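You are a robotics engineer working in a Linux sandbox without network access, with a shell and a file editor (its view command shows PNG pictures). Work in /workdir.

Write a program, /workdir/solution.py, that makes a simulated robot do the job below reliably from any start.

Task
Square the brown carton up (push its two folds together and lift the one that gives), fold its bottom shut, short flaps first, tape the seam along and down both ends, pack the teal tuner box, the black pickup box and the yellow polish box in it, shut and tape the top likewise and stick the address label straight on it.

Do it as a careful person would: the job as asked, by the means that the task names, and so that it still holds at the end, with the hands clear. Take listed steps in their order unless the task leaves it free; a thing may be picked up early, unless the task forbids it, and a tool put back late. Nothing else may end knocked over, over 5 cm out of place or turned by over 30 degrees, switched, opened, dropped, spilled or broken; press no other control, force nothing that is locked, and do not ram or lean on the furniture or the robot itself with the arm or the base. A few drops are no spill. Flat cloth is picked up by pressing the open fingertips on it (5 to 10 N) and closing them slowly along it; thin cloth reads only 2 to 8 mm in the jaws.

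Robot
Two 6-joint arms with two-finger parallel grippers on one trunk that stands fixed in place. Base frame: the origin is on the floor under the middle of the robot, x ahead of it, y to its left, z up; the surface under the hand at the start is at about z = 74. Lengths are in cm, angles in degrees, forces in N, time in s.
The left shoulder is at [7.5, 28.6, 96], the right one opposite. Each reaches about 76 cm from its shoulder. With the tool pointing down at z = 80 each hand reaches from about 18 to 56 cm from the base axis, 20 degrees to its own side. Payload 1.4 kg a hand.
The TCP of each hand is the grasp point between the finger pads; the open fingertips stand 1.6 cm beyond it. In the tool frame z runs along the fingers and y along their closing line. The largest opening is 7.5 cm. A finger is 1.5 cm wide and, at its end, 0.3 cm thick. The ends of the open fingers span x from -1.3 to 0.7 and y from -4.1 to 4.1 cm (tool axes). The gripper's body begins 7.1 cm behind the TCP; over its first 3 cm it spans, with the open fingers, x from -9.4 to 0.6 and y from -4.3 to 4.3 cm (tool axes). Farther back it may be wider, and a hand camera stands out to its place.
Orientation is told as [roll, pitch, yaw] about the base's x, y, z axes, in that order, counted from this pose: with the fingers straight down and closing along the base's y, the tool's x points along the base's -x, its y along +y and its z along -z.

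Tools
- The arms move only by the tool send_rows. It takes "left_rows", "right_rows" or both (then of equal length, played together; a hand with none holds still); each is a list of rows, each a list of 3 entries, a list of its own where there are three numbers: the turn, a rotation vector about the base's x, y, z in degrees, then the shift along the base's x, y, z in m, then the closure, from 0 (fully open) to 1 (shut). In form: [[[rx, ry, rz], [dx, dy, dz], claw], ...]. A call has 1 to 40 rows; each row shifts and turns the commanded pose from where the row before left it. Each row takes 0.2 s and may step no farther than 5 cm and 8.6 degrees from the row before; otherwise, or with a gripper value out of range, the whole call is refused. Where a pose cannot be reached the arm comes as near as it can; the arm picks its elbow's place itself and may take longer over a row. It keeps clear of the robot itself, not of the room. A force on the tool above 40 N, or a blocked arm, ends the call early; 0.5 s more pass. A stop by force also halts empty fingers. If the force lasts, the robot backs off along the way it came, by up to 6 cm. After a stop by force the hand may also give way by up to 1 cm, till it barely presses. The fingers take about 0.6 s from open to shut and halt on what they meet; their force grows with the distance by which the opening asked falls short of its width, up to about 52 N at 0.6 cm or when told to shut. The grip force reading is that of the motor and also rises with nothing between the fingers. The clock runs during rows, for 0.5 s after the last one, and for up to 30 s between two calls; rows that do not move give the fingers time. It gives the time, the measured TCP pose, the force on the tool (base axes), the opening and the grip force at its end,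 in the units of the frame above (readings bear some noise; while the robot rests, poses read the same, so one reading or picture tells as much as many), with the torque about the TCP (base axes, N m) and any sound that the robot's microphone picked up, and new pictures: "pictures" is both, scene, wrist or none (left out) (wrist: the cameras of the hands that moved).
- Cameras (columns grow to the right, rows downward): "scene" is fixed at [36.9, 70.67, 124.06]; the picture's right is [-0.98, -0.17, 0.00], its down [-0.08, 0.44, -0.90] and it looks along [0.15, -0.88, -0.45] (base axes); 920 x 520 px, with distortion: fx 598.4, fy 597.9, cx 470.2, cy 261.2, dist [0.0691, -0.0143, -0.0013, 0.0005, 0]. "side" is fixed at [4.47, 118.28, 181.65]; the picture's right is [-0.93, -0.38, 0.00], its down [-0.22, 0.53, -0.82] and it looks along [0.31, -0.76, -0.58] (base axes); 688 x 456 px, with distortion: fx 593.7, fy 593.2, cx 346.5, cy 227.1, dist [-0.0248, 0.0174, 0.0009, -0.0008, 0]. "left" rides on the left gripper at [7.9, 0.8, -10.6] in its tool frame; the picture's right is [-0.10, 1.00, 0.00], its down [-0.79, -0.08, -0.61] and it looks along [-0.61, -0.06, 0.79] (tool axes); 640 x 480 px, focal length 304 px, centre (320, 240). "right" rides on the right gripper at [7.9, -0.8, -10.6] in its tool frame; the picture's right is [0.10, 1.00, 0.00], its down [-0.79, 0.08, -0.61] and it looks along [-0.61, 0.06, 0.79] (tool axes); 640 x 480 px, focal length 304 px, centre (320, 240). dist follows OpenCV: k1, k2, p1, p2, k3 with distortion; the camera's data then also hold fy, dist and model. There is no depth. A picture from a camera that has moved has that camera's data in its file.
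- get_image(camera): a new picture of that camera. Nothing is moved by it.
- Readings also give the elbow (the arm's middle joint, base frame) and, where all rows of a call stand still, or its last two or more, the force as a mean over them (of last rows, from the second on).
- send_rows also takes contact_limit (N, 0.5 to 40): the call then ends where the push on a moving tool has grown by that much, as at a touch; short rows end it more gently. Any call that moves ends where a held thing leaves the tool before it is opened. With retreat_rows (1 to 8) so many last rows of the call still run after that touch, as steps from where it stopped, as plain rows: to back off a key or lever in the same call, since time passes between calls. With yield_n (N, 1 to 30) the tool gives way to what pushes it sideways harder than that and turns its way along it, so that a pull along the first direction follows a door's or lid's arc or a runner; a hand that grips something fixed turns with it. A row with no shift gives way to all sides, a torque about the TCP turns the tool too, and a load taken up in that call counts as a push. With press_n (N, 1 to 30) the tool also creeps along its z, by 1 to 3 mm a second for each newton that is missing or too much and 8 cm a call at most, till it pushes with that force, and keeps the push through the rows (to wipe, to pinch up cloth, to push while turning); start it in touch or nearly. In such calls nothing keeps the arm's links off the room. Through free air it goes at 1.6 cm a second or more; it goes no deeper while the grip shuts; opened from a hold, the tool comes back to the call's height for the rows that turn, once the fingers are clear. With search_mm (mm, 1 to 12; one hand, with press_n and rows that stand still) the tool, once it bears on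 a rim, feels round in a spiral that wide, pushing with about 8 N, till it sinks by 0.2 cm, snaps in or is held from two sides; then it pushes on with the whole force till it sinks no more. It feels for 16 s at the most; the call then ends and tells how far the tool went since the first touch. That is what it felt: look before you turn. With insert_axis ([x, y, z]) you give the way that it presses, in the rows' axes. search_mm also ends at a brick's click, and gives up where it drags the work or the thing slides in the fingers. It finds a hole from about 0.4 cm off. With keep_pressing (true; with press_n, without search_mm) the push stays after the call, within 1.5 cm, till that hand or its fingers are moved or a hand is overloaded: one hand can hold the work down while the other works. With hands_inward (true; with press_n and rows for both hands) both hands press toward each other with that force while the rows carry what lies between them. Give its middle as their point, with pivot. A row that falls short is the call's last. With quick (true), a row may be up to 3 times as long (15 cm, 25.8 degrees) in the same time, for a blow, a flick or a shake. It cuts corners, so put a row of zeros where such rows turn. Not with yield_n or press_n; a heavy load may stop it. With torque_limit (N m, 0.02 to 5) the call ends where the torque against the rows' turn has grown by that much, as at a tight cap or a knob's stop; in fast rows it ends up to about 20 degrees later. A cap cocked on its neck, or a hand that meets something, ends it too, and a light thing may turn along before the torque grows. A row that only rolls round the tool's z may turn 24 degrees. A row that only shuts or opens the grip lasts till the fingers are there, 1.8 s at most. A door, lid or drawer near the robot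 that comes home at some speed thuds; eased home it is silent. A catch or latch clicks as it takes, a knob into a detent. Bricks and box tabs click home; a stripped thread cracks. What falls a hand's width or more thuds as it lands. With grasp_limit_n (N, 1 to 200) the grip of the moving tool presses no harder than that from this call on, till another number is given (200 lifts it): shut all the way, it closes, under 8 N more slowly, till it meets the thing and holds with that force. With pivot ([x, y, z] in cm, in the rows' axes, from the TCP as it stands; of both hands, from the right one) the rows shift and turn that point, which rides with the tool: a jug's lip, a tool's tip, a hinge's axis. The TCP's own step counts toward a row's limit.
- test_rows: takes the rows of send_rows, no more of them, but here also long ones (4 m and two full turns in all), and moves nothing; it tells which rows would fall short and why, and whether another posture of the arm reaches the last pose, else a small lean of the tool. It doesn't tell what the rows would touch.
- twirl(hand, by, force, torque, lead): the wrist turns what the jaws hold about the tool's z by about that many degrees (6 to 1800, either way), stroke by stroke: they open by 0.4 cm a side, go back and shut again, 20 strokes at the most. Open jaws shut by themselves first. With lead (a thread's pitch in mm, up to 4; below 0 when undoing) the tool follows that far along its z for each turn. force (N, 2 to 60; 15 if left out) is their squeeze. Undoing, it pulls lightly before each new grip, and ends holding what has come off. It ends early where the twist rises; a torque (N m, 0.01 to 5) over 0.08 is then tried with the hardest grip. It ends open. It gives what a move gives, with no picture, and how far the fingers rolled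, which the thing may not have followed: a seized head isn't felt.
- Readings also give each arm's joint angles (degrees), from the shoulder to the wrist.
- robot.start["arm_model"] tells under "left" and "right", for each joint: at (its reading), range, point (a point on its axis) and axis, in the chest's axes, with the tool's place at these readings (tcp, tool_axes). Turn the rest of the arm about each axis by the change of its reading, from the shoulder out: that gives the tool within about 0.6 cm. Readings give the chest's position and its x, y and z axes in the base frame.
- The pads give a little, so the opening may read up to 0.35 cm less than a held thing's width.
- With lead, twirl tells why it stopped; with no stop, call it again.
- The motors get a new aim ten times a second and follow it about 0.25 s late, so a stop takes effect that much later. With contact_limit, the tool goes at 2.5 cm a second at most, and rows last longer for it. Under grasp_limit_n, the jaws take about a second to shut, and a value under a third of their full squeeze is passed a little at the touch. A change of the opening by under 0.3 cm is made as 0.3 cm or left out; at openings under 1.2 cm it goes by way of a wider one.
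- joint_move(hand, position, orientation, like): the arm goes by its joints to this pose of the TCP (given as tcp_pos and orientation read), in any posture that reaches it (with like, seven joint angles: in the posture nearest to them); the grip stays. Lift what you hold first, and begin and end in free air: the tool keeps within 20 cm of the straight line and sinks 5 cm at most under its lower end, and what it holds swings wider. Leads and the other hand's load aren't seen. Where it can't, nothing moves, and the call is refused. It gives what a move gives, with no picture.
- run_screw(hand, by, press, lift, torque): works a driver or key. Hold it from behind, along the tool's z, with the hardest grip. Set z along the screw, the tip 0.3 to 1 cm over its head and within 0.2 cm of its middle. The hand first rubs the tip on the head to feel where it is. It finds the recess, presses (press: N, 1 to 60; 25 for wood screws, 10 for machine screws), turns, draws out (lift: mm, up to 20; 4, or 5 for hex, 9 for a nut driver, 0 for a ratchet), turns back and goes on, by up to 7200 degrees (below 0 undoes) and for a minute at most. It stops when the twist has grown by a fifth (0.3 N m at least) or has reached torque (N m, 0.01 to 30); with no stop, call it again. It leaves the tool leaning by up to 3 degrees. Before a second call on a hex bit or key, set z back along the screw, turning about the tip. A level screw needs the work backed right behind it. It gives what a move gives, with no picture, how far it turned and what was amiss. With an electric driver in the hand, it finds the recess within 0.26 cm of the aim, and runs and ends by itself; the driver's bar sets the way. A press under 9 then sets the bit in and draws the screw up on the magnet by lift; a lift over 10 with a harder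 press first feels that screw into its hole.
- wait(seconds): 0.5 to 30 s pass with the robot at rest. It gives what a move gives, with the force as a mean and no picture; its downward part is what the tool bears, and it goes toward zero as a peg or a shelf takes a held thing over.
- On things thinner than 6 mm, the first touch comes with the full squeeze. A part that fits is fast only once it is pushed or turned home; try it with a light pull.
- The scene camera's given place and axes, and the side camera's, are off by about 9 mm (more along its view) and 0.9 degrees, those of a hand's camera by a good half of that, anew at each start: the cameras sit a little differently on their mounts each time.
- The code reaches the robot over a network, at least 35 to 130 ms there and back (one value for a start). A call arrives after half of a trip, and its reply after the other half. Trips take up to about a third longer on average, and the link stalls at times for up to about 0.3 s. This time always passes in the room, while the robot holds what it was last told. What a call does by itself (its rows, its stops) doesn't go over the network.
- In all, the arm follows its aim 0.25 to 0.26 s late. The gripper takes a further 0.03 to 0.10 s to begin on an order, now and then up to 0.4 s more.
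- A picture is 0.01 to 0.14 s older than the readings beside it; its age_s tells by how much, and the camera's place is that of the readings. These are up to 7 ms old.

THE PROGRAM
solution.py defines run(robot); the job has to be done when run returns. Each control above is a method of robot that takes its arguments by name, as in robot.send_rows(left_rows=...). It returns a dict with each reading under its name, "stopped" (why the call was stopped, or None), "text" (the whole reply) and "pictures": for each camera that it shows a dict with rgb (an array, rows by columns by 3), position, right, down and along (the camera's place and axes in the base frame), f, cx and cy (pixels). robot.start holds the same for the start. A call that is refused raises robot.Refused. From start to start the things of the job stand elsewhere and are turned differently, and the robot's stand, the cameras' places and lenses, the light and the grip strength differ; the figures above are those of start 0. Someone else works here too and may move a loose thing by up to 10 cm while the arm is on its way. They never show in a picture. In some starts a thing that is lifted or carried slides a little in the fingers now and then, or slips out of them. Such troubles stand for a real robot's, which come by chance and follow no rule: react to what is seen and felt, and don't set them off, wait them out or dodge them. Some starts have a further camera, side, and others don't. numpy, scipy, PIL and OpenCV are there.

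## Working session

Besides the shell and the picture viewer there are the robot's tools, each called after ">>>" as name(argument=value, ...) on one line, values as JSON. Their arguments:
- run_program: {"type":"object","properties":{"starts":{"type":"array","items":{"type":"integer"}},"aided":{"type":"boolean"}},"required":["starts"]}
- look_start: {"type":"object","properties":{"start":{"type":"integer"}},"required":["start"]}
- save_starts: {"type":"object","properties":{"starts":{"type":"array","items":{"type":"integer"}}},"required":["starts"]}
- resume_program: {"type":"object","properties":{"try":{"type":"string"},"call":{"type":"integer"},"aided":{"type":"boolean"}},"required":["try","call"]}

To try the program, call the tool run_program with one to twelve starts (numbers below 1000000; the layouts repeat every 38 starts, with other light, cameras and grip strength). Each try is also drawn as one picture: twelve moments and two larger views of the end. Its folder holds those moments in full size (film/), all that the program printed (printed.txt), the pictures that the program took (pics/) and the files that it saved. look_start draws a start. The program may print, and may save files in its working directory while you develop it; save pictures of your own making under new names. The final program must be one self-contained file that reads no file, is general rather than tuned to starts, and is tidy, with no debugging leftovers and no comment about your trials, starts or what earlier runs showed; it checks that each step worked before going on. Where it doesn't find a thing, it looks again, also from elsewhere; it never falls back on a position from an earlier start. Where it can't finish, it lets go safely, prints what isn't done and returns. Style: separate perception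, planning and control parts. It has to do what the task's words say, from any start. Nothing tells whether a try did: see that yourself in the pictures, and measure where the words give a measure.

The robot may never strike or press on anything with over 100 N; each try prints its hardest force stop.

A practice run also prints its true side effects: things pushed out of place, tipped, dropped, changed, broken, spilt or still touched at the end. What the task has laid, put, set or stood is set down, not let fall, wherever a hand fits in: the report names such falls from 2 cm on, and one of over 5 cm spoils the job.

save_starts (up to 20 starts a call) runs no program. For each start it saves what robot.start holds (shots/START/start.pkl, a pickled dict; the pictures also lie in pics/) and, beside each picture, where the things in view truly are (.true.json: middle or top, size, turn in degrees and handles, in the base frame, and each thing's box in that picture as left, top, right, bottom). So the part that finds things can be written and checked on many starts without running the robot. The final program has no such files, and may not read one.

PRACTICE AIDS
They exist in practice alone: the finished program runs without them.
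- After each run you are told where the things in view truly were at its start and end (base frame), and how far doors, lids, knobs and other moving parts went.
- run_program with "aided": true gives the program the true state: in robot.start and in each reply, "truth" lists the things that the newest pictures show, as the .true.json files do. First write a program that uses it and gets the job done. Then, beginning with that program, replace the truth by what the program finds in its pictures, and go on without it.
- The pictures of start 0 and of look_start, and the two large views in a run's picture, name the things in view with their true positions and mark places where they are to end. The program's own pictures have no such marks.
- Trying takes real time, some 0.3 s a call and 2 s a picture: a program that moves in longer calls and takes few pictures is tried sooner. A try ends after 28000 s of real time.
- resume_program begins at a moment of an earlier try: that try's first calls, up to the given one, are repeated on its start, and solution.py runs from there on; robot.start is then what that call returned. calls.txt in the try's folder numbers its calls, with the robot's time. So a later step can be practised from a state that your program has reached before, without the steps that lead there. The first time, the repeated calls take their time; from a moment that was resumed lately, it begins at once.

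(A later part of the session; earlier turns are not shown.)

>>> run_program(starts=[2,6,14,21,34,1,29,8], aided=true)

```text
start 2: the program ran to its end; ended at 160 s after 91 calls; force stops 1, the hardest at 40 N; side effects: none; picture: runs/077_start2/film.png
truly, at the start (base frame, cm): brown carton middle [44.7, 11.1, 74.2], turned -72.0 degrees; teal tuner box middle [53.8, -23.6, 76.0], turned 1.0 degrees; brown carton inside top [40.4, 9.8, 82.3], turned -72.0 degrees; black pickup box middle [32.4, -31.9, 75.7], turned 95.0 degrees; yellow polish box middle [50.9, -33.5, 75.7], turned 101.0 degrees; address label middle [69.5, -28.2, 81.5], turned -77.0 degrees; brown carton left bottom flap middle [35.4, 11.3, 74.8], turned to 0.0 degrees (shut 90.0, open 0.0); brown carton front bottom flap middle [36.0, 8.4, 74.2], turned to 0.0 degrees (shut 90.0, open 0.0); grey bar magnet middle [37.5, 48.5, 74.4], turned -90.0 degrees; brown carton left wall middle [43.8, 14.0, 74.8], turned to 2.0 degrees (shut 90.0, open 0.0); grey bar magnet middle [42.5, 48.5, 74.4], turned -90.0 degrees; brown carton back bottom flap middle [40.8, -6.9, 75.1], turned to 0.0 degrees (shut 90.0, open 0.0); brown carton left top flap middle [52.1, 16.6, 74.8], turned to 0.0 degrees (shut 90.0, open 0.0); wound coil middle [49.0, 48.0, 74.7], turned -90.0 degrees; red tape gun middle [52.5, 33.5, 76.9], turned 5.0 degrees; brown carton back wall middle [49.5, -4.1, 75.1], turned to 178.0 degrees (shut 90.0, open 0.0)
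truly, at the end (base frame, cm): brown carton middle [40.4, 5.9, 87.1], turned -142.0 degrees; teal tuner box middle [53.8, -23.6, 76.0], turned 1.0 degrees; brown carton inside top [45.5, -0.6, 91.6], turned -142.0 degrees; black pickup box middle [32.4, -31.9, 75.7], turned 95.0 degrees; yellow polish box middle [50.9, -33.5, 75.7], turned 101.0 degrees; address label middle [69.5, -28.2, 81.5], turned -77.0 degrees; brown carton front bottom flap middle [40.5, 5.8, 96.3], turned to 0.8 degrees (shut 90.0, open 0.0); brown carton right bottom flap middle [35.1, -8.3, 95.9], turned to -0.0 degrees (shut 90.0, open 0.0); brown carton back bottom flap middle [47.5, -9.0, 96.3], turned to -1.2 degrees (shut 90.0, open 0.0); brown carton left bottom flap middle [52.8, 5.3, 95.9], turned to 0.0 degrees (shut 90.0, open 0.0); brown carton right wall middle [35.1, -8.4, 87.1], turned to 77.0 degrees (shut 90.0, open 0.0); brown carton back wall middle [47.4, -8.9, 87.1], turned to 103.0 degrees (shut 90.0, open 0.0); brown carton left wall middle [52.8, 5.3, 87.1], turned to 77.0 degrees (shut 90.0, open 0.0); brown carton front top flap middle [40.5, 5.8, 78.0], turned to 1.4 degrees (shut 90.0, open 0.0); brown carton right top flap middle [35.1, -8.3, 78.4], turned to -0.0 degrees (shut 90.0, open 0.0); brown carton left top flap middle [52.7, 5.3, 78.4], turned to 1.2 degrees (shut 90.0, open 0.0)
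truly, parts that move: brown carton left bottom flap turns from 90 (shut) to 0 (open) degrees: 0 at the start, 0 to 0 on the way, 0 at the end; brown carton front bottom flap turns from 90 (shut) to 0 (open) degrees: 0 at the start, 0 to 0.8 on the way, 0.8 at the end; brown carton left wall turns from 90 (shut) to 0 (open) degrees: 2 at the start, 2 to 135.1 on the way, 77 at the end; brown carton back bottom flap turns from 90 (shut) to 0 (open) degrees: 0 at the start, -4.1 to 2.2 on the way, -1.2 at the end; brown carton left top flap turns from 90 (shut) to 0 (open) degrees: 0 at the start, 0 to 1.2 on the way, 1.2 at the end; brown carton back wall turns from 90 (shut) to 0 (open) degrees: 178 at the start, 45 to 178 on the way, 103 at the end; brown carton front top flap turns from 90 (shut) to 0 (open) degrees: 0 at the start, 0 to 1.4 on the way, 1.4 at the end; brown carton back top flap turns from 90 (shut) to 0 (open) degrees: 0 at the start, 0 to 0.2 on the way, 0.2 at the end
trouble in fold the left hand has no room to work

start 6: the program ran to its end; ended at 163 s after 87 calls; force stops 0; side effects: none; picture: runs/077_start6/film.png
truly, at the start (base frame, cm): brown carton middle [45.8, 9.6, 74.2], turned -83.0 degrees; teal tuner box middle [44.3, -23.6, 76.0], turned -79.0 degrees; brown carton inside top [41.3, 9.0, 82.3], turned -83.0 degrees; black pickup box middle [35.3, -26.2, 75.7], turned 91.0 degrees; yellow polish box middle [56.2, -25.9, 75.7], turned 113.0 degrees; address label middle [69.1, -29.3, 81.5], turned -78.0 degrees; brown carton front bottom flap middle [36.7, 8.5, 74.2], turned to 0.0 degrees (shut 90.0, open 0.0); brown carton left bottom flap middle [36.7, 11.5, 74.8], turned to 0.0 degrees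 (shut 90.0, open 0.0); brown carton back bottom flap middle [38.5, -7.4, 75.1], turned to 0.0 degrees (shut 90.0, open 0.0); brown carton right bottom flap middle [39.3, -10.3, 74.5], turned to -0.0 degrees (shut 90.0, open 0.0); brown carton left wall middle [45.4, 12.5, 74.8], turned to 2.0 degrees (shut 90.0, open 0.0); brown carton back wall middle [47.6, -6.3, 75.1], turned to 178.0 degrees (shut 90.0, open 0.0); brown carton left top flap middle [54.1, 13.5, 74.8], turned to 0.0 degrees (shut 90.0, open 0.0); brown carton front top flap middle [54.8, 10.6, 74.2], turned to 0.0 degrees (shut 90.0, open 0.0); brown carton back top flap middle [56.7, -5.3, 75.1], turned to 0.0 degrees (shut 90.0, open 0.0); red tape gun middle [49.6, 30.9, 76.9], turned 2.0 degrees
truly, at the end (base frame, cm): brown carton middle [39.6, 5.9, 87.1], turned -142.0 degrees; teal tuner box middle [44.3, -23.6, 76.0], turned -79.0 degrees; brown carton inside top [44.7, -0.6, 91.6], turned -142.0 degrees; black pickup box middle [35.3, -26.2, 75.7], turned 91.0 degrees; yellow polish box middle [56.2, -25.9, 75.7], turned 113.0 degrees; address label middle [69.1, -29.3, 81.5], turned -78.0 degrees; brown carton right bottom flap middle [35.3, -7.9, 95.9], turned to -0.0 degrees (shut 90.0, open 0.0); brown carton front bottom flap middle [39.7, 5.8, 96.3], turned to 1.1 degrees (shut 90.0, open 0.0); brown carton back bottom flap middle [48.5, -7.9, 96.3], turned to -0.6 degrees (shut 90.0, open 0.0); brown carton left bottom flap middle [52.9, 5.9, 95.9], turned to 0.0 degrees (shut 90.0, open 0.0); brown carton right wall middle [35.3, -8.0, 87.1], turned to 84.3 degrees (shut 90.0, open 0.0); brown carton back wall middle [48.5, -7.9, 87.1], turned to 95.7 degrees (shut 90.0, open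 0.0); brown carton left wall middle [52.9, 5.9, 87.1], turned to 84.3 degrees (shut 90.0, open 0.0); brown carton front top flap middle [39.7, 5.8, 78.0], turned to 1.3 degrees (shut 90.0, open 0.0); brown carton right top flap middle [35.3, -7.9, 78.4], turned to -0.0 degrees (shut 90.0, open 0.0); brown carton left top flap middle [52.8, 5.8, 78.4], turned to 1.2 degrees (shut 90.0, open 0.0)
truly, parts that move: brown carton front bottom flap turns from 90 (shut) to 0 (open) degrees: 0 at the start, 0 to 1.2 on the way, 1.1 at the end; brown carton left bottom flap turns from 90 (shut) to 0 (open) degrees: 0 at the start, 0 to 0 on the way, 0 at the end; brown carton back bottom flap turns from 90 (shut) to 0 (open) degrees: 0 at the start, -2.2 to 0 on the way, -0.6 at the end; brown carton right bottom flap turns from 90 (shut) to 0 (open) degrees: -0 at the start, -0 to -0 on the way, -0 at the end; brown carton left wall turns from 90 (shut) to 0 (open) degrees: 2 at the start, 2 to 135.1 on the way, 84.3 at the end; brown carton back wall turns from 90 (shut) to 0 (open) degrees: 178 at the start, 45 to 178 on the way, 95.7 at the end; brown carton left top flap turns from 90 (shut) to 0 (open) degrees: 0 at the start, 0 to 5.1 on the way, 1.2 at the end; brown carton front top flap turns from 90 (shut) to 0 (open) degrees: 0 at the start, 0 to 1.3 on the way, 1.3 at the end
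trouble in fold the left hand has no room to work

start 14: the program ran to its end; ended at 178 s after 87 calls; force stops 0; side effects: none; picture: runs/077_start14/film.png
truly, at the start (base frame, cm): brown carton middle [47.8, 10.9, 74.2], turned -115.0 degrees; teal tuner box middle [43.5, -26.5, 76.0], turned -91.0 degrees; brown carton inside top [43.8, 12.8, 82.3], turned -115.0 degrees; black pickup box middle [33.6, -26.1, 75.7], turned -97.0 degrees; yellow polish box middle [52.6, -26.4, 75.7], turned 72.0 degrees; address label middle [63.3, -31.3, 81.5], turned -107.0 degrees; brown carton right wall middle [39.7, -6.3, 74.5], turned to 2.0 degrees (shut 90.0, open 0.0); brown carton back bottom flap middle [32.7, 0.3, 75.1], turned to 0.0 degrees (shut 90.0, open 0.0); brown carton front bottom flap middle [39.5, 14.8, 74.2], turned to 0.0 degrees (shut 90.0, open 0.0); brown carton left bottom flap middle [41.2, 17.3, 74.8], turned to 0.0 degrees (shut 90.0, open 0.0); brown carton right top flap middle [47.6, -10.1, 74.5], turned to -0.0 degrees (shut 90.0, open 0.0); brown carton back wall middle [41.0, -3.6, 75.1], turned to 178.0 degrees (shut 90.0, open 0.0); brown carton right bottom flap middle [31.8, -2.6, 74.5], turned to -0.0 degrees (shut 90.0, open 0.0); brown carton back top flap middle [49.2, -7.5, 75.1], turned to 0.0 degrees (shut 90.0, open 0.0); brown carton left wall middle [49.1, 13.6, 74.8], turned to 2.0 degrees (shut 90.0, open 0.0); brown carton front top flap middle [56.1, 7.0, 74.2], turned to 0.0 degrees (shut 90.0, open 0.0)
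truly, at the end (base frame, cm): brown carton middle [39.3, 5.9, 87.1], turned -142.0 degrees; teal tuner box middle [43.5, -26.5, 76.0], turned -91.0 degrees; brown carton inside top [44.3, -0.5, 91.6], turned -142.0 degrees; black pickup box middle [33.6, -26.1, 75.7], turned -97.0 degrees; yellow polish box middle [52.6, -26.4, 75.7], turned 72.0 degrees; address label middle [63.3, -31.3, 81.5], turned -107.0 degrees; brown carton right bottom flap middle [34.8, -7.8, 95.9], turned to -0.0 degrees (shut 90.0, open 0.0); brown carton front bottom flap middle [39.3, 5.9, 96.3], turned to 0.3 degrees (shut 90.0, open 0.0); brown carton back bottom flap middle [48.0, -8.0, 96.3], turned to -0.3 degrees (shut 90.0, open 0.0); brown carton left bottom flap middle [52.5, 5.8, 95.9], turned to -0.0 degrees (shut 90.0, open 0.0); brown carton right wall middle [34.8, -7.9, 87.1], turned to 84.0 degrees (shut 90.0, open 0.0); brown carton back wall middle [47.9, -8.0, 87.1], turned to 96.0 degrees (shut 90.0, open 0.0); brown carton left wall middle [52.5, 5.8, 87.1], turned to 84.0 degrees (shut 90.0, open 0.0); brown carton front top flap middle [39.4, 5.8, 78.0], turned to 1.3 degrees (shut 90.0, open 0.0); brown carton right top flap middle [34.8, -7.8, 78.4], turned to -0.0 degrees (shut 90.0, open 0.0); brown carton left top flap middle [52.5, 5.8, 78.4], turned to -0.0 degrees (shut 90.0, open 0.0)
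truly, parts that move: brown carton right wall turns from 90 (shut) to 0 (open) degrees: 2 at the start, 2 to 135.1 on the way, 84 at the end; brown carton back bottom flap turns from 90 (shut) to 0 (open) degrees: 0 at the start, -2.2 to 0 on the way, -0.3 at the end; brown carton front bottom flap turns from 90 (shut) to 0 (open) degrees: 0 at the start, 0 to 0.3 on the way, 0.3 at the end; brown carton left bottom flap turns from 90 (shut) to 0 (open) degrees: 0 at the start, 0 to 0 on the way, -0 at the end; brown carton right top flap turns from 90 (shut) to 0 (open) degrees: -0 at the start, -0 to -0 on the way, -0 at the end; brown carton back wall turns from 90 (shut) to 0 (open) degrees: 178 at the start, 45 to 178 on the way, 96 at the end; brown carton right bottom flap turns from 90 (shut) to 0 (open) degrees: -0 at the start, -0 to -0 on the way, -0 at the end; brown carton back top flap turns from 90 (shut) to 0 (open) degrees: 0 at the start, 0 to 0 on the way, 0 at the end
trouble in fold the left hand has no room to work

start 21: the program ran to its end; ended at 348 s after 186 calls; force stops 2, the hardest at 48 N; side effects: post carton back bottom is still touched; picture: runs/077_start21/film.png
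truly, at the start (base frame, cm): brown carton middle [28.2, 2.7, 74.2], turned -83.0 degrees; teal tuner box middle [36.8, -33.7, 76.0], turned 84.0 degrees; brown carton inside top [23.8, 2.2, 82.3], turned -83.0 degrees; black pickup box middle [22.4, -34.4, 75.7], turned -83.0 degrees; yellow polish box middle [44.6, -28.1, 75.7], turned -83.0 degrees; address label middle [56.3, -40.8, 81.5], turned -64.0 degrees; brown carton left wall middle [27.8, 5.7, 74.8], turned to 2.0 degrees (shut 90.0, open 0.0); brown carton left bottom flap middle [19.2, 4.6, 74.8], turned to 0.0 degrees (shut 90.0, open 0.0); brown carton front bottom flap middle [19.2, 1.6, 74.2], turned to 0.0 degrees (shut 90.0, open 0.0); brown carton left top flap middle [36.5, 6.8, 74.8], turned to 0.0 degrees (shut 90.0, open 0.0); brown carton front top flap middle [37.3, 3.9, 74.2], turned to 0.0 degrees (shut 90.0, open 0.0); brown carton back wall middle [30.3, -13.1, 75.1], turned to 178.0 degrees (shut 90.0, open 0.0); brown carton back bottom flap middle [21.2, -14.3, 75.1], turned to 0.0 degrees (shut 90.0, open 0.0); brown carton back top flap middle [39.3, -12.0, 75.1], turned to 0.0 degrees (shut 90.0, open 0.0); brown carton right wall middle [30.7, -16.1, 74.5], turned to 2.0 degrees (shut 90.0, open 0.0); brown carton right bottom flap middle [22.0, -17.2, 74.5], turned to -0.0 degrees (shut 90.0, open 0.0)
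truly, at the end (base frame, cm): brown carton middle [35.6, 10.8, 87.2], turned -154.0 degrees; teal tuner box middle [36.8, -33.7, 76.0], turned 84.0 degrees; brown carton inside top [39.1, 3.4, 91.6], turned -154.0 degrees; black pickup box middle [22.4, -34.4, 75.7], turned -83.0 degrees; yellow polish box middle [46.4, -28.5, 75.7], turned -104.0 degrees; address label middle [56.3, -40.8, 81.5], turned -64.0 degrees; brown carton front bottom flap middle [35.6, 10.7, 96.3], turned to 0.1 degrees (shut 90.0, open 0.0); brown carton left bottom flap middle [45.8, 6.7, 94.1], turned to 57.2 degrees (shut 90.0, open 0.0); brown carton right bottom flap middle [32.1, -0.2, 93.9], turned to 60.4 degrees (shut 90.0, open 0.0); brown carton back bottom flap middle [42.2, -4.2, 96.3], turned to 0.4 degrees (shut 90.0, open 0.0); brown carton left wall middle [49.0, 8.1, 87.2], turned to 87.8 degrees (shut 90.0, open 0.0); brown carton back wall middle [42.2, -4.2, 87.1], turned to 92.2 degrees (shut 90.0, open 0.0); brown carton right wall middle [28.8, -1.6, 87.2], turned to 87.8 degrees (shut 90.0, open 0.0); brown carton front top flap middle [35.4, 11.2, 78.1], turned to -6.2 degrees (shut 90.0, open 0.0); brown carton left top flap middle [48.9, 8.2, 78.4], turned to 0.5 degrees (shut 90.0, open 0.0); brown carton right top flap middle [28.7, -1.6, 78.4], turned to -1.3 degrees (shut 90.0, open 0.0)
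truly, parts that move: brown carton left wall turns from 90 (shut) to 0 (open) degrees: 2 at the start, 2 to 135 on the way, 87.8 at the end; brown carton left bottom flap turns from 90 (shut) to 0 (open) degrees: 0 at the start, 0 to 95.9 on the way, 57.2 at the end; brown carton front bottom flap turns from 90 (shut) to 0 (open) degrees: 0 at the start, -2.7 to 2.3 on the way, 0.1 at the end; brown carton left top flap turns from 90 (shut) to 0 (open) degrees: 0 at the start, 0 to 0.6 on the way, 0.5 at the end; brown carton front top flap turns from 90 (shut) to 0 (open) degrees: 0 at the start, -23.1 to 10.1 on the way, -6.2 at the end; brown carton back wall turns from 90 (shut) to 0 (open) degrees: 178 at the start, 45 to 178 on the way, 92.2 at the end; brown carton back bottom flap turns from 90 (shut) to 0 (open) degrees: 0 at the start, -2.2 to 11.4 on the way, 0.4 at the end; brown carton back top flap turns from 90 (shut) to 0 (open) degrees: 0 at the start, -5.6 to 1.3 on the way, 1.3 at the end
trouble in fold the carton is not as it should be

start 34: the program ran to its end; ended at 174 s after 102 calls; force stops 0; side effects: none; picture: runs/077_start34/film.png
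truly, at the start (base frame, cm): brown carton middle [26.9, 7.9, 74.2], turned -87.0 degrees; teal tuner box middle [42.7, -26.6, 76.0], turned 110.0 degrees; brown carton inside top [22.5, 7.7, 82.3], turned -87.0 degrees; black pickup box middle [25.4, -27.1, 75.7], turned -125.0 degrees; yellow polish box middle [40.9, -37.7, 75.7], turned -159.0 degrees; address label middle [53.8, -33.0, 81.5], turned -87.0 degrees; brown carton back wall middle [27.7, -8.0, 75.1], turned to 178.0 degrees (shut 90.0, open 0.0); brown carton left wall middle [26.8, 10.9, 74.8], turned to 2.0 degrees (shut 90.0, open 0.0); brown carton back bottom flap middle [18.6, -8.5, 75.1], turned to 0.0 degrees (shut 90.0, open 0.0); brown carton back top flap middle [36.8, -7.6, 75.1], turned to 0.0 degrees (shut 90.0, open 0.0); brown carton right wall middle [27.9, -11.1, 74.5], turned to 2.0 degrees (shut 90.0, open 0.0); brown carton front bottom flap middle [17.8, 7.5, 74.2], turned to 0.0 degrees (shut 90.0, open 0.0); brown carton front top flap middle [36.1, 8.4, 74.2], turned to 0.0 degrees (shut 90.0, open 0.0); brown carton left bottom flap middle [18.1, 10.5, 74.8], turned to 0.0 degrees (shut 90.0, open 0.0); brown carton left top flap middle [35.5, 11.4, 74.8], turned to 0.0 degrees (shut 90.0, open 0.0); brown carton right bottom flap middle [19.1, -11.5, 74.5], turned to -0.0 degrees (shut 90.0, open 0.0)
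truly, at the end (base frame, cm): brown carton middle [33.9, 11.7, 87.1], turned -136.0 degrees; teal tuner box middle [42.8, -26.8, 76.0], turned 110.0 degrees; brown carton inside top [39.5, 5.8, 91.6], turned -136.0 degrees; black pickup box middle [25.4, -27.1, 75.7], turned -125.0 degrees; yellow polish box middle [40.9, -37.7, 75.7], turned -159.0 degrees; address label middle [53.8, -33.0, 81.5], turned -87.0 degrees; brown carton right bottom flap middle [30.1, -2.9, 95.9], turned to 0.0 degrees (shut 90.0, open 0.0); brown carton front bottom flap middle [33.9, 11.7, 96.3], turned to 1.0 degrees (shut 90.0, open 0.0); brown carton back bottom flap middle [42.6, -2.1, 96.3], turned to 0.7 degrees (shut 90.0, open 0.0); brown carton left bottom flap middle [46.4, 12.5, 95.9], turned to 0.0 degrees (shut 90.0, open 0.0); brown carton right wall middle [30.1, -2.9, 87.1], turned to 78.3 degrees (shut 90.0, open 0.0); brown carton back wall middle [42.6, -2.1, 87.1], turned to 101.7 degrees (shut 90.0, open 0.0); brown carton left wall middle [46.4, 12.5, 87.1], turned to 78.3 degrees (shut 90.0, open 0.0); brown carton right top flap middle [30.1, -2.9, 78.4], turned to -0.0 degrees (shut 90.0, open 0.0); brown carton front top flap middle [34.0, 11.7, 78.0], turned to 1.2 degrees (shut 90.0, open 0.0); brown carton left top flap middle [46.3, 12.4, 78.4], turned to 1.3 degrees (shut 90.0, open 0.0)
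truly, parts that move: brown carton back wall turns from 90 (shut) to 0 (open) degrees: 178 at the start, 45 to 178 on the way, 101.7 at the end; brown carton left wall turns from 90 (shut) to 0 (open) degrees: 2 at the start, 2 to 135.1 on the way, 78.3 at the end; brown carton back bottom flap turns from 90 (shut) to 0 (open) degrees: 0 at the start, -2 to 0.9 on the way, 0.7 at the end; brown carton back top flap turns from 90 (shut) to 0 (open) degrees: 0 at the start, -1 to 0 on the way, -0.7 at the end; brown carton right wall turns from 90 (shut) to 0 (open) degrees: 2 at the start, 2 to 135.1 on the way, 78.3 at the end; brown carton front bottom flap turns from 90 (shut) to 0 (open) degrees: 0 at the start, 0 to 1.2 on the way, 1 at the end; brown carton front top flap turns from 90 (shut) to 0 (open) degrees: 0 at the start, 0 to 1.3 on the way, 1.2 at the end; brown carton left bottom flap turns from 90 (shut) to 0 (open) degrees: 0 at the start, 0 to 0 on the way, 0 at the end
trouble in fold the left hand has no room to work

start 1: the program ran to its end; ended at 172 s after 101 calls; force stops 1, the hardest at 44 N; side effects: none; picture: runs/077_start1/film.png
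truly, at the start (base frame, cm): brown carton middle [39.7, -1.7, 74.2], turned -67.0 degrees; teal tuner box middle [42.8, -36.3, 76.0], turned -71.0 degrees; brown carton inside top [35.6, -3.5, 82.3], turned -67.0 degrees; black pickup box middle [30.3, -32.9, 75.7], turned -91.0 degrees; yellow polish box middle [30.7, -45.0, 75.7], turned 21.0 degrees; address label middle [54.8, -39.2, 81.5], turned -70.0 degrees; brown carton left bottom flap middle [30.5, -2.4, 74.8], turned to 0.0 degrees (shut 90.0, open 0.0); brown carton front bottom flap middle [31.3, -5.3, 74.2], turned to 0.0 degrees (shut 90.0, open 0.0); brown carton left wall middle [38.6, 1.0, 74.8], turned to 2.0 degrees (shut 90.0, open 0.0); brown carton back bottom flap middle [37.5, -20.0, 75.1], turned to 0.0 degrees (shut 90.0, open 0.0); brown carton left top flap middle [46.6, 4.4, 74.8], turned to 0.0 degrees (shut 90.0, open 0.0); brown carton front top flap middle [48.2, 1.8, 74.2], turned to 0.0 degrees (shut 90.0, open 0.0); brown carton back wall middle [45.9, -16.5, 75.1], turned to 178.0 degrees (shut 90.0, open 0.0); red tape gun middle [42.0, 22.4, 76.9], turned 10.0 degrees; brown carton back top flap middle [54.4, -12.9, 75.1], turned to 0.0 degrees (shut 90.0, open 0.0); brown carton right top flap middle [55.2, -15.9, 74.5], turned to -0.0 degrees (shut 90.0, open 0.0)
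truly, at the end (base frame, cm): brown carton middle [40.0, 6.2, 87.1], turned -143.0 degrees; brown carton inside top [45.0, -0.3, 91.6], turned -143.0 degrees; yellow polish box middle [30.7, -45.0, 75.7], turned 21.0 degrees; address label middle [54.8, -39.2, 81.5], turned -70.0 degrees; brown carton front bottom flap middle [40.1, 6.1, 96.3], turned to 1.1 degrees (shut 90.0, open 0.0); brown carton right bottom flap middle [35.2, -7.7, 95.9], turned to -0.4 degrees (shut 90.0, open 0.0); brown carton left bottom flap middle [53.0, 5.8, 95.9], turned to 0.0 degrees (shut 90.0, open 0.0); brown carton back bottom flap middle [48.2, -8.0, 96.3], turned to 0.1 degrees (shut 90.0, open 0.0); brown carton right wall middle [35.2, -7.7, 87.1], turned to 82.1 degrees (shut 90.0, open 0.0); brown carton left wall middle [53.0, 5.8, 87.1], turned to 82.1 degrees (shut 90.0, open 0.0); brown carton back wall middle [48.2, -8.0, 87.1], turned to 97.9 degrees (shut 90.0, open 0.0); brown carton front top flap middle [40.1, 6.1, 78.0], turned to 1.4 degrees (shut 90.0, open 0.0); brown carton right top flap middle [35.2, -7.7, 78.4], turned to -0.0 degrees (shut 90.0, open 0.0); brown carton left top flap middle [52.9, 5.8, 78.4], turned to 1.2 degrees (shut 90.0, open 0.0); red tape gun middle [42.0, 22.4, 76.9], turned 10.0 degrees; brown carton back top flap middle [48.2, -8.1, 78.0], turned to -0.9 degrees (shut 90.0, open 0.0)
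truly, parts that move: brown carton left bottom flap turns from 90 (shut) to 0 (open) degrees: 0 at the start, 0 to 0 on the way, 0 at the end; brown carton front bottom flap turns from 90 (shut) to 0 (open) degrees: 0 at the start, 0 to 3.8 on the way, 1.1 at the end; brown carton left wall turns from 90 (shut) to 0 (open) degrees: 2 at the start, 2 to 135 on the way, 82.1 at the end; brown carton back bottom flap turns from 90 (shut) to 0 (open) degrees: 0 at the start, -2.3 to 0.1 on the way, 0.1 at the end; brown carton left top flap turns from 90 (shut) to 0 (open) degrees: 0 at the start, 0 to 4.8 on the way, 1.2 at the end; brown carton front top flap turns from 90 (shut) to 0 (open) degrees: 0 at the start, 0 to 1.4 on the way, 1.4 at the end; brown carton back wall turns from 90 (shut) to 0 (open) degrees: 178 at the start, 45 to 178 on the way, 97.9 at the end; brown carton back top flap turns from 90 (shut) to 0 (open) degrees: 0 at the start, -1.2 to 0 on the way, -0.9 at the end
trouble in fold the left hand has no room to work

start 29: the program ran to its end; ended at 451 s after 247 calls; force stops 2, the hardest at 60 N; side effects: none; picture: runs/077_start29/film.png
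truly, at the start (base frame, cm): brown carton middle [46.2, 4.1, 74.2], turned -54.0 degrees; teal tuner box middle [53.9, -42.8, 76.0], turned -165.0 degrees; brown carton inside top [42.6, 1.5, 82.3], turned -54.0 degrees; black pickup box middle [39.1, -38.6, 75.7], turned 120.0 degrees; yellow polish box middle [54.2, -32.0, 75.7], turned -4.0 degrees; address label middle [67.8, -37.8, 81.5], turned -109.0 degrees; brown carton left bottom flap middle [37.3, 1.5, 74.8], turned to 0.0 degrees (shut 90.0, open 0.0); brown carton front bottom flap middle [38.8, -1.2, 74.2], turned to 0.0 degrees (shut 90.0, open 0.0); brown carton left wall middle [44.5, 6.6, 74.8], turned to 2.0 degrees (shut 90.0, open 0.0); brown carton back bottom flap middle [48.1, -14.2, 75.1], turned to 0.0 degrees (shut 90.0, open 0.0); brown carton right bottom flap middle [50.1, -16.4, 74.5], turned to -0.0 degrees (shut 90.0, open 0.0); brown carton left top flap middle [51.6, 11.7, 74.8], turned to 0.0 degrees (shut 90.0, open 0.0); brown carton back wall middle [55.5, -8.9, 75.1], turned to 178.0 degrees (shut 90.0, open 0.0); brown carton front top flap middle [53.6, 9.4, 74.2], turned to 0.0 degrees (shut 90.0, open 0.0); label feeder middle [70.2, -38.7, 77.7], turned -109.0 degrees; brown carton back top flap middle [62.9, -3.6, 75.1], turned to 0.0 degrees (shut 90.0, open 0.0)
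truly, at the end (base frame, cm): brown carton middle [35.4, 6.0, 87.1], turned -141.0 degrees; teal tuner box middle [53.9, -42.8, 76.0], turned -165.0 degrees; brown carton inside top [40.5, -0.3, 91.6], turned -141.0 degrees; black pickup box middle [39.1, -38.6, 75.7], turned 120.0 degrees; yellow polish box middle [54.2, -32.0, 75.7], turned -4.0 degrees; address label middle [67.8, -37.8, 81.5], turned -109.0 degrees; brown carton front bottom flap middle [37.2, 3.8, 95.0], turned to 46.2 degrees (shut 90.0, open 0.0); brown carton right bottom flap middle [35.0, -4.8, 92.0], turned to 87.3 degrees (shut 90.0, open 0.0); brown carton back bottom flap middle [43.7, -4.3, 94.8], turned to 50.3 degrees (shut 90.0, open 0.0); brown carton left bottom flap middle [46.0, 4.1, 92.0], turned to 87.0 degrees (shut 90.0, open 0.0); brown carton right wall middle [31.8, -7.4, 87.1], turned to 89.7 degrees (shut 90.0, open 0.0); brown carton left wall middle [49.2, 6.7, 87.1], turned to 89.7 degrees (shut 90.0, open 0.0); brown carton back wall middle [45.6, -6.7, 87.1], turned to 90.3 degrees (shut 90.0, open 0.0); brown carton front top flap middle [35.4, 6.0, 78.0], turned to 1.2 degrees (shut 90.0, open 0.0); red tape gun middle [37.4, 23.9, 76.9], turned 55.0 degrees; brown carton left top flap middle [49.1, 6.6, 78.4], turned to 1.0 degrees (shut 90.0, open 0.0)
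truly, parts that move: brown carton left bottom flap turns from 90 (shut) to 0 (open) degrees: 0 at the start, 0 to 94.4 on the way, 87 at the end; brown carton front bottom flap turns from 90 (shut) to 0 (open) degrees: 0 at the start, -1.5 to 90 on the way, 46.2 at the end; brown carton left wall turns from 90 (shut) to 0 (open) degrees: 2 at the start, 2 to 135.1 on the way, 89.7 at the end; brown carton back bottom flap turns from 90 (shut) to 0 (open) degrees: 0 at the start, -2.2 to 90.3 on the way, 50.3 at the end; brown carton right bottom flap turns from 90 (shut) to 0 (open) degrees: -0 at the start, -1.3 to 102 on the way, 87.3 at the end; brown carton left top flap turns from 90 (shut) to 0 (open) degrees: 0 at the start, 0 to 3 on the way, 1 at the end; brown carton back wall turns from 90 (shut) to 0 (open) degrees: 178 at the start, 45 to 178 on the way, 90.3 at the end; brown carton front top flap turns from 90 (shut) to 0 (open) degrees: 0 at the start, -4.1 to 2.4 on the way, 1.2 at the end
trouble in turn_over the hands do not get hold of it

start 8: the program ran to its end; ended at 237 s after 110 calls; force stops 0; side effects: none; picture: runs/077_start8/film.png
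truly, at the start (base frame, cm): brown carton middle [49.7, -3.9, 74.2], turned -108.0 degrees; teal tuner box middle [37.9, -33.4, 76.0], turned -3.0 degrees; brown carton inside top [45.5, -2.6, 82.3], turned -108.0 degrees; black pickup box middle [27.1, -44.4, 75.7], turned 103.0 degrees; yellow polish box middle [38.7, -45.1, 75.7], turned 85.0 degrees; address label middle [58.9, -41.1, 81.5], turned -77.0 degrees; brown carton front bottom flap middle [41.1, -1.1, 74.2], turned to 0.0 degrees (shut 90.0, open 0.0); brown carton left bottom flap middle [42.4, 1.6, 74.8], turned to 0.0 degrees (shut 90.0, open 0.0); brown carton back bottom flap middle [36.1, -16.3, 75.1], turned to 0.0 degrees (shut 90.0, open 0.0); brown carton right bottom flap middle [35.5, -19.3, 74.5], turned to -0.0 degrees (shut 90.0, open 0.0); brown carton left wall middle [50.7, -1.1, 74.8], turned to 2.0 degrees (shut 90.0, open 0.0); brown carton right wall middle [43.8, -22.0, 74.5], turned to 2.0 degrees (shut 90.0, open 0.0); brown carton back wall middle [44.8, -19.1, 75.1], turned to 178.0 degrees (shut 90.0, open 0.0); red tape gun middle [44.4, 21.1, 76.9], turned 3.0 degrees; brown carton right top flap middle [52.2, -24.7, 74.5], turned to -0.0 degrees (shut 90.0, open 0.0); brown carton back top flap middle [53.5, -22.0, 75.1], turned to 0.0 degrees (shut 90.0, open 0.0)
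truly, at the end (base frame, cm): brown carton middle [49.7, -3.9, 74.2], turned -108.0 degrees; teal tuner box middle [37.9, -33.4, 76.0], turned -3.0 degrees; brown carton inside top [45.5, -2.6, 82.3], turned -108.0 degrees; black pickup box middle [27.1, -44.4, 75.7], turned 103.0 degrees; yellow polish box middle [38.7, -45.1, 75.7], turned 85.0 degrees; address label middle [58.9, -41.1, 81.5], turned -77.0 degrees; brown carton right wall middle [43.8, -22.0, 74.5], turned to 2.0 degrees (shut 90.0, open 0.0); brown carton right top flap middle [52.2, -24.7, 74.5], turned to -0.0 degrees (shut 90.0, open 0.0); brown carton back wall middle [44.8, -19.1, 75.1], turned to 178.0 degrees (shut 90.0, open 0.0); brown carton back top flap middle [53.5, -22.0, 75.1], turned to 0.0 degrees (shut 90.0, open 0.0); brown carton front bottom flap middle [41.1, -1.1, 74.2], turned to 0.0 degrees (shut 90.0, open 0.0); brown carton left bottom flap middle [42.4, 1.6, 74.8], turned to 0.0 degrees (shut 90.0, open 0.0); brown carton back bottom flap middle [36.1, -16.3, 75.1], turned to 0.0 degrees (shut 90.0, open 0.0); brown carton left wall middle [50.7, -1.1, 74.8], turned to 2.0 degrees (shut 90.0, open 0.0); label feeder middle [61.4, -40.5, 77.7], turned -77.0 degrees; brown carton front top flap middle [58.4, -6.8, 74.2], turned to 0.0 degrees (shut 90.0, open 0.0)
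truly, parts that move: brown carton front bottom flap turns from 90 (shut) to 0 (open) degrees: 0 at the start, 0 to 0 on the way, 0 at the end; brown carton left bottom flap turns from 90 (shut) to 0 (open) degrees: 0 at the start, 0 to 0 on the way, 0 at the end; brown carton back bottom flap turns from 90 (shut) to 0 (open) degrees: 0 at the start, 0 to 0 on the way, 0 at the end; brown carton right bottom flap turns from 90 (shut) to 0 (open) degrees: -0 at the start, -0 to -0 on the way, -0 at the end; brown carton left wall turns from 90 (shut) to 0 (open) degrees: 2 at the start, 2 to 2 on the way, 2 at the end; brown carton right wall turns from 90 (shut) to 0 (open) degrees: 2 at the start, 2 to 2 on the way, 2 at the end; brown carton back wall turns from 90 (shut) to 0 (open) degrees: 178 at the start, 178 to 178 on the way, 178 at the end; brown carton right top flap turns from 90 (shut) to 0 (open) degrees: -0 at the start, -0 to -0 on the way, -0 at the end
trouble in square_up it does not stay in its place
```

```bash
cd /workdir; sed -n '/== square_up/,$p' runs/077_start8/log.txt | grep -v agree | cut -c1-130 | head -24; for s in 2 1 21 29; do echo "--- $s"; grep -n "force\b\|stopped\|blocked\|reach" runs/077_start$s/log.txt | cut -c1-220; done; for s in 2 6 14 34 1 21 29; do echo "--- $s"; grep -A1 "SEEN\|spread" runs/077_start$s/log.txt | grep -v "^--" | cut -c1-75 | paste - - | head -5; done
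```

```text
== square_up from call 52 cpu 18
#53 t99 l [51.1  7.8 82.3] F5 g0.0 w 2.0 
#54 t102 r [ 46.4 -28.6  83.3] F3 g7.51 w 2.0 
#57 t104 l [43.9  2.2 89.9] F2 g0.0 w 2.0 
#59 t107 l [40.9 -6.  89.9] F4 g0.0 w 2.0 
   note brown carton [49.9 -4.5] -108 err [ 0.2 -0. ] -0.3
   note brown carton [49.8 -4.6] -108 err [ 0.2 -0.1] -0.3
#61 t126 l [51.3  7.9 82.4] F5 g0.0 w 2.0 
#62 t127 r [ 46.5 -28.7  83.3] F2 g7.51 w 2.0 
#65 t129 l [43.9  2.4 89.8] F2 g0.0 w 2.0 
#67 t132 l [41.  -5.9 89.9] F4 g0.0 w 2.0 
   note brown carton [49.9 -4.5] -108 err [ 0.2 -0. ] -0.0
   note brown carton [49.8 -4.6] -108 err [ 0.2 -0.1] -0.3
#69 t150 l [51.2  7.9 82.5] F4 g0.0 w 2.0 
#70 t151 r [ 46.5 -28.7  83.3] F1 g7.51 w 2.0 
#73 t153 l [43.9  2.3 89.9] F6 g0.0 w 2.0 
#75 t156 l [40.9 -6.  89.9] F2 g0.0 w 2.0 
   note brown carton [49.8 -4.5] -108 err [ 0.2 -0. ] -0.3
   note brown carton [49.8 -4.6] -108 err [ 0.2 -0.1] -0.3
#77 t170 l [51.2  7.9 82.4] F6 g0.0 w 2.0 
#78 t170 r [ 46.5 -28.7  83.3] F1 g7.51 w 2.0 
#81 t172 l [43.9  2.2 90. ] F2 g0.0 w 2.0 
#83 t175 l [41.  -5.9 89.9] F4 g0.0 w 2.0 
   note brown carton [49.9 -4.5] -108 err [ 0.2 -0. ] -0.1
--- 2
50:#63 t105 l [43.2 20.5 74.3] F2 g0.0 r [50.4 -3.5 91.2] F7 g7.5 w 63.2 stopped in row 22 (left hand): the force on the tool passed its limit at 40 N (the readings are from after the stop); the commanded pose is now the
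--- 1
64:#77 t124 r [42.9 -1.9 87. ] F7 g7.49 w 135.0 stopped in row 12 (right hand): the force on the tool passed its limit at 44 N (the readings are from after the stop); the commanded pose is now the measured one stopped in
--- 21
77:#88 t156 r [36.7  1.9 87.1] F6 g7.48 w 135.0 stopped in row 12 (right hand): the force on the tool passed its limit at 42 N (the readings are from after the stop); the commanded pose is now the measured one stopped in
180:#181 t342 r [ 37.4   8.  100.1] F6 g0.0 w 88.1 stopped in row 9 (right hand): the force on the tool passed its limit at 48 N (the readings are from after the stop); the commanded pose is now the measured one stopped 
--- 29
153:#148 t282 l [33.2 19.1 80.6] F1 g0.0 w 90.0 stopped in row 6 (left hand): the held thing left the tool; the commanded pose is now the measured one stopped in row 6 (left hand): the held thing left the tool; the comma
165:#158 t298 l [ 31.9 -12.6 114.3] F2 g0.0 w 90.0  left hand out of reach, approached as far as the arm can: row 8 (row 8: the arm would meet the other arm; short by 0.4 cm and 0.0 degrees)
186:#175 t340 l [32.6 19.2 78.5] F7 g0.0 w 89.7 stopped in row 7 (left hand): the force on the tool passed its limit at 56 N (the readings are from after the stop); the commanded pose is now the measured one stopped in r
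187:#176 t341 l [33.3 20.4 78.4] F8 g4.9 w 89.7 stopped in row 3 (left hand): the force on the tool passed its limit at 60 N (the readings are from after the stop); the commanded pose is now the measured one stopped in r
--- 2
   spread 36.46	   TRUE [46.5  5.7 78.6] 107.5 up 90 wall 32.3 B [0, 0, 0, 0] T [0, 0, 0, 0
   SEEN [47.   2.8 82.2] 105.9 shear 10 agree 0.2 views 2 cpu 0.89	   TRUE [46.9  3.  82.2] 106.3 up 90 wall 79.6 B [0, 0, 1, 0] T [1, 0, 0, 0
   SEEN [44.  -1.7 87.2] 38.4 shear 13 agree 0.22 views 2 cpu 0.77	   TRUE [43.9 -1.2 87.1] 38.0 up 180 wall 77.0 B [0, 0, 1, -1] T [1, 0, 1, 
--- 6
   spread 36.43	   TRUE [46.3  3.5 78.6] 98.0 up 90 wall 32.2 B [0, 0, 0, 0] T [0, 0, 0, 0]
   SEEN [47.   0.6 82.3] 91.6 shear 4 agree 0.27 views 2 cpu 0.71	   TRUE [47.   0.5 82.4] 91.7 up 90 wall 86.0 B [0, 0, 1, 0] T [1, 0, 1, -1
   SEEN [44.  -1.1 87.2] 39.0 shear 7 agree 0.22 views 2 cpu 0.79	   TRUE [43.9 -1.  87.1] 38.0 up 180 wall 84.3 B [0, 0, 1, -1] T [1, 0, 1, 
--- 14
   spread 36.6	   TRUE [45.   6.2 78.8] 63.2 up 90 wall 33.5 B [0, 0, 0, 0] T [0, 0, 0, 0]
   SEEN [39.5 -2.5 82.3] 57.8 shear 6 agree 0.23 views 2 cpu 0.76	   TRUE [39.2 -2.6 82.3] 57.3 up 90 wall 85.9 B [0, 0, 0, 0] T [0, 0, 1, 0]
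   SEEN [43.6 -1.3 87.2] 37.5 shear 6 agree 0.22 views 2 cpu 0.68	   TRUE [43.6 -0.9 87.1] 38.0 up 180 wall 84.0 B [0, 0, 0, 0] T [0, 0, 1, 0
--- 34
   spread 36.51	   TRUE [35.5  2.2 78.7] 89.4 up 90 wall 33.0 B [0, 0, 0, 0] T [0, 0, 0, 0]
   SEEN [35.4  1.  82.3] 85.9 shear 6 agree 0.23 views 2 cpu 0.97	   TRUE [35.5  1.1 82.3] 86.0 up 90 wall 83.6 B [0, 0, 1, 0] T [1, 0, 1, -1
   SEEN [38.4  4.6 87.2] 44.2 shear 12 agree 0.24 views 2 cpu 0.54	   TRUE [38.4  4.8 87.1] 44.0 up 180 wall 78.3 B [0, 0, 1, 1] T [1, 0, 1, -
--- 1
   spread 36.41	   TRUE [44.9 -6.7 78.6] 112.2 up 90 wall 32.1 B [0, -99, 0, 0] T [0, 0, 0,
   SEEN [45.5 -8.2 82.3] 109.3 shear 3 agree 0.17 views 2 cpu 0.96	   TRUE [45.7 -8.3 82.3] 108.6 up 90 wall 85.5 B [0, 0, 1, 0] T [1, 0, 0, -
   SEEN [44.  -1.  87.2] 36.9 shear 7 agree 0.2 views 2 cpu 0.73	   TRUE [44.  -0.8 87.1] 37.0 up 180 wall 82.1 B [0, 0, 1, 0] T [1, 0, 1, -
--- 21
   spread 36.41	   TRUE [38.9 -3.4 78.7] 95.8 up 90 wall 33.0 B [0, 0, 0, 0] T [0, 0, 0, 0]
   SEEN [38.5 -4.7 82.3] 92.5 shear 4 agree 0.22 views 2 cpu 0.85	   TRUE [38.5 -4.7 82.3] 92.3 up 90 wall 85.6 B [0, 0, 1, 0] T [0, 0, 0, 0]
   SEEN [40.2  2.8 87.2] 42.8 shear 16 agree 0.12 views 2 cpu 0.73	   TRUE [39.6  2.2 87.1] 43.0 up 180 wall 81.7 B [0, 0, 1, 0] T [0, 0, 1, 0
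   SEEN [37.7  0.8 87.2] 44.6 shear 10 agree 0.2 views 2 cpu 0.7	   TRUE [37.9  0.8 87.1] 43.0 up 180 wall 81.2 B [0, 0, 0, 0] T [0, 0, 1, 0
   SEEN [38.6  2.  87.2] 42.7 shear 9 agree 0.16 views 2 cpu 0.67	   TRUE [38.7  2.2 87.1] 43.0 up 180 wall 80.0 B [0, 0, -1, 0] T [0, 0, 1, 
--- 29
   spread 36.37	   TRUE [49.9 -0.1 78.8] 126.9 up 90 wall 34.0 B [0, 0, 0, 0] T [0, 0, 0, 0
   SEEN [50.9 -1.5 82.3] 117.7 shear 3 agree 0.14 views 2 cpu 0.91	   TRUE [50.7 -1.5 82.4] 118.6 up 90 wall 86.7 B [0, -1, 1, 0] T [1, 0, 1, 
   SEEN [44.  -1.  87.2] 37.2 shear 5 agree 0.18 views 2 cpu 0.75	   TRUE [43.8 -0.8 87.1] 38.0 up 180 wall 85.1 B [0, -1, 1, 0] T [1, 0, 1, 
   SEEN [43.3 -1.1 87.2] 38.2 shear 3 agree 0.19 views 1 cpu 0.29	   TRUE [43.2 -1.4 87.1] 39.0 up 180 wall 87.6 B [94, 93, -1, -2] T [1, 0, 
   SEEN [42.4  0.8 87.2] 37.9 shear 3 agree 0.23 views 1 cpu 0.3	   TRUE [42.   0.6 87.4] 38.0 up 179 wall 87.6 B [84, 89, -1, 44] T [1, 0, 
```

```bash
cd /workdir && sed -n '/== stand_up/,$p' runs/077_start21/log.txt | grep -v agree | cut -c1-135 | sed 's/  */ /g' | awk 'NR>14' | head -90
```

```text
#106 t194 r [45.2 -3. 98.4] F3 g3.96 w 81.7 
#107 t195 r [ 43.2 -4.8 102.6] F2 g3.96 w 81.7 
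#108 t198 l [ 31.5 15. 104.8] F2 g0.0 w 81.7 
#110 t201 r [ 28.4 -5.8 105.5] F4 g3.96 w 81.7 
 TRUE [39.6 2.2 87.1] 43.0 up 180 wall 81.7 B [0, 0, 1, 0] T [0, 0, 1, 0]
 shift right [40.2 2.8] 43 -> [38.5 2. ] 43 tool z [ 0.4 0.3 -0.9] cpu 0.11
#112 t205 l [ 30.6 31.9 102.5] F4 g0.0 w 81.7 
#113 t208 r [ 35. 9.2 101.5] F1 g3.96 w 81.7 
#114 t209 r [36.8 10.9 97.4] F1 g3.96 w 81.7 
#115 t210 r [37. 10.9 97.2] F1 g3.96 w 81.7 
#116 t211 r [37.2 10.9 97. ] F7 g3.96 w 81.7 
#117 t212 r [37.4 11.1 97.5] F3 g3.96 w 81.7 
#118 t213 r [37.5 11. 97.4] F4 g0.26 w 81.2 
#119 t215 r [35.6 9.9 99.2] F5 g0.26 w 81.2 
#120 t215 r [35.5 10.1 99.3] F3 g0.26 w 81.2 
#121 t217 r [35.5 10. 97.5] F6 g0.26 w 81.2 
#122 t218 r [35.5 10. 97.5] F3 g3.96 w 81.2 
#123 t219 r [ 33.9 8.2 101.8] F3 g3.96 w 81.2 
#124 t222 l [ 31.5 15. 104.9] F1 g0.0 w 81.2 
#126 t225 r [ 28.5 -5.9 105.8] F1 g3.96 w 81.2 
 TRUE [37.9 0.8 87.1] 43.0 up 180 wall 81.2 B [0, 0, 0, 0] T [0, 0, 1, 0]
 shift right [37.7 0.8] 45 -> [38.5 2. ] 43 tool z [ 0.4 0.4 -0.9] cpu 0.1
#128 t229 l [ 30.6 31.9 102.8] F4 g0.0 w 81.2 
#129 t231 r [ 31.5 6.6 101.8] F1 g3.96 w 81.2 
#130 t233 r [33.4 8.2 97.2] F6 g3.96 w 81.2 
#131 t234 r [33.5 8.3 97.2] F1 g3.96 w 81.2 
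#132 t235 r [33.7 8.3 97.2] F1 g3.96 w 81.2 
#133 t235 r [33.8 8.3 97.3] F1 g3.96 w 81.2 
#134 t237 r [33.7 8.3 97.3] F3 g0.26 w 80.0 
#135 t238 r [34.8 9.6 99.5] F9 g0.26 w 80.0 
#136 t239 r [34.7 9.6 97.4] F5 g0.26 w 80.0 
#137 t241 r [34.8 9.6 97.5] F2 g3.96 w 80.0 
#138 t242 r [ 33. 7.9 101.7] F3 g3.96 w 80.0 
#139 t245 l [ 31.6 15. 104.9] F3 g0.0 w 80.0 
#141 t248 r [ 28.5 -6. 105.6] F4 g3.96 w 80.0 
 TRUE [38.7 2.2 87.1] 43.0 up 180 wall 80.0 B [0, 0, -1, 0] T [0, 0, 1, 0]
== fold from call 142 cpu 43
#143 t256 l [ 45.3 10.5 103.3] F6 g4.0 w 80.0 
#144 t262 r [ 29. -4.3 102.3] F3 g3.96 w 80.0 
#145 t263 l [45.3 10.6 99.7] F6 g4.0 r [28.9 -4.3 98.9] F1 g3.96 w 80.0 
#146 t263 l [45.5 10.7 99.8] F7 g4.0 r [29.3 -4.1 99.2] F4 g3.96 w 80.0 
#147 t264 l [45.6 10.7 99.7] F5 g4.0 r [29.3 -4.3 99.1] F4 g3.96 w 80.0 
#148 t268 l [39.2 6.3 95.4] F3 g3.98 r [33.7 -0.9 92.1] F6 g1.43 w 87.6 
#149 t272 l [40.6 6.5 99.2] F4 g7.5 w 87.5 
#150 t275 l [37.2 4. 92.3] F5 g7.48 w 87.6 
#151 t277 l [37.2 4.1 92.1] F4 g7.48 r [ 29.7 -5.5 101.8] F2 g1.47 w 87.6 
 after short_flaps [ 0.2 -0.4 0.1] [-0. -0.2 -0.1]
 TRUE [37.8 1.5 87.1] 45.0 up 180 wall 87.6 B [92, 60, -1, -1] T [0, 0, 1, 1]
#153 t280 r [ 31.3 -10.7 104.1] F2 g1.47 w 87.6 
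 TRUE [37.8 1.5 87.1] 45.0 up 180 wall 87.6 B [93, 60, -1, -1] T [0, 0, 1, 1]
#155 t285 r [ 34. -13.2 100. ] F2 g2.97 w 87.6 
#156 t287 r [ 36.9 -10.3 97.9] F3 g2.97 w 87.6 
#157 t288 r [ 37.2 -10.3 98.3] F1 g2.97 w 87.6 
#158 t289 r [ 37.2 -10.4 98.4] F1 g0.26 w 88.2 
#159 t295 r [33.7 -5.9 96.4] F25 g2.82 w 92.3 
#160 t297 l [ 33.3 8.4 102.8] F3 g7.5 w 92.3 
#161 t299 r [33.9 -5.9 97.3] F11 g2.09 w 91.9 
 after far_flap [ 0.1 -0.1 0.2] [-0.2 1.6 1.4]
 TRUE [35.8 5.4 87.3] 39.0 up 179 wall 91.9 B [86, 61, -1, 9] T [1, -1, 5, 1]
#163 t302 l [ 27.6 9.1 106.5] F2 g7.5 w 92.0 
 TRUE [35.8 5.4 87.3] 39.0 up 179 wall 92.0 B [86, 62, -1, 9] T [1, -1, 5, 1]
#165 t310 l [ 28. 9.6 103.7] F1 g4.51 w 92.1 
#166 t312 l [ 27.9 9.6 100.3] F3 g4.51 w 92.2 
#167 t312 l [ 28.2 9.7 100.2] F4 g4.51 w 92.2 
#168 t317 l [31.3 5.5 92.5] F24 g4.51 r [34.9 -7.9 97.8] F9 g1.54 w 92.4 
#169 t319 l [ 30.5 6.9 102.8] F3 g4.51 w 92.4 
#170 t320 r [34.6 -7.7 97.6] F3 g3.04 w 87.3 
#171 t322 r [ 30.7 -10.1 99.1] F2 g3.04 w 87.2 
 after long_flaps [-0.2 0.2 -0.1] [-0.1 0. 0.2]
 TRUE [39. 3.6 87.1] 26.0 up 180 wall 87.2 B [57, 60, 0, 0] T [1, -1, -6, 1]
#173 t324 l [ 25.6 14.5 105.8] F1 g4.51 w 87.2 
#175 t328 r [ 25.6 -2.4 105.8] F3 g3.04 w 87.2 
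 TRUE [39. 3.6 87.1] 26.0 up 180 wall 87.2 B [57, 60, 0, 0] T [1, -1, -6, 1]
#177 t331 l [ 30.7 31.9 102.7] F1 g4.51 w 87.2 
#178 t337 r [ 37.1 8.4 101.9] F5 g0.0 w 87.2 
#179 t338 r [ 37.2 8.3 102.2] F6 g0.0 w 87.2 
#180 t339 r [ 37.3 8.3 102.2] F5 g0.0 w 87.2 
#181 t342 r [ 37.4 8. 100.1] F6 g0.0 w 88.1 stopped in row 9 (right hand): the force on the tool passed its limit at 48 N (the readi
#182 t345 l [ 31.7 16.4 104.8] F2 g4.51 w 87.9 
 TRUE [39. 3.4 87.2] 26.0 up 180 wall 87.9 B [57, 60, 0, 0] T [0, -1, -6, 1]
#184 t347 l [ 22.6 9.2 110.8] F1 g4.51 w 87.8 
 TRUE [39. 3.4 87.2] 26.0 up 180 wall 87.8 B [57, 60, 0, 0] T [0, -1, -6, 1]
!! TROUBLE the carton is not as it should be ['fold:2393', 'shut:2142', 'g:2480', 'hold_down:2195', 'standing:1966', 'inspect:1948']
 TRUE [39. 3.4 87.2] 26.0 up 180 wall 87.8 B [57, 60, 0, 0] T [0, -1, -6, 1]
```

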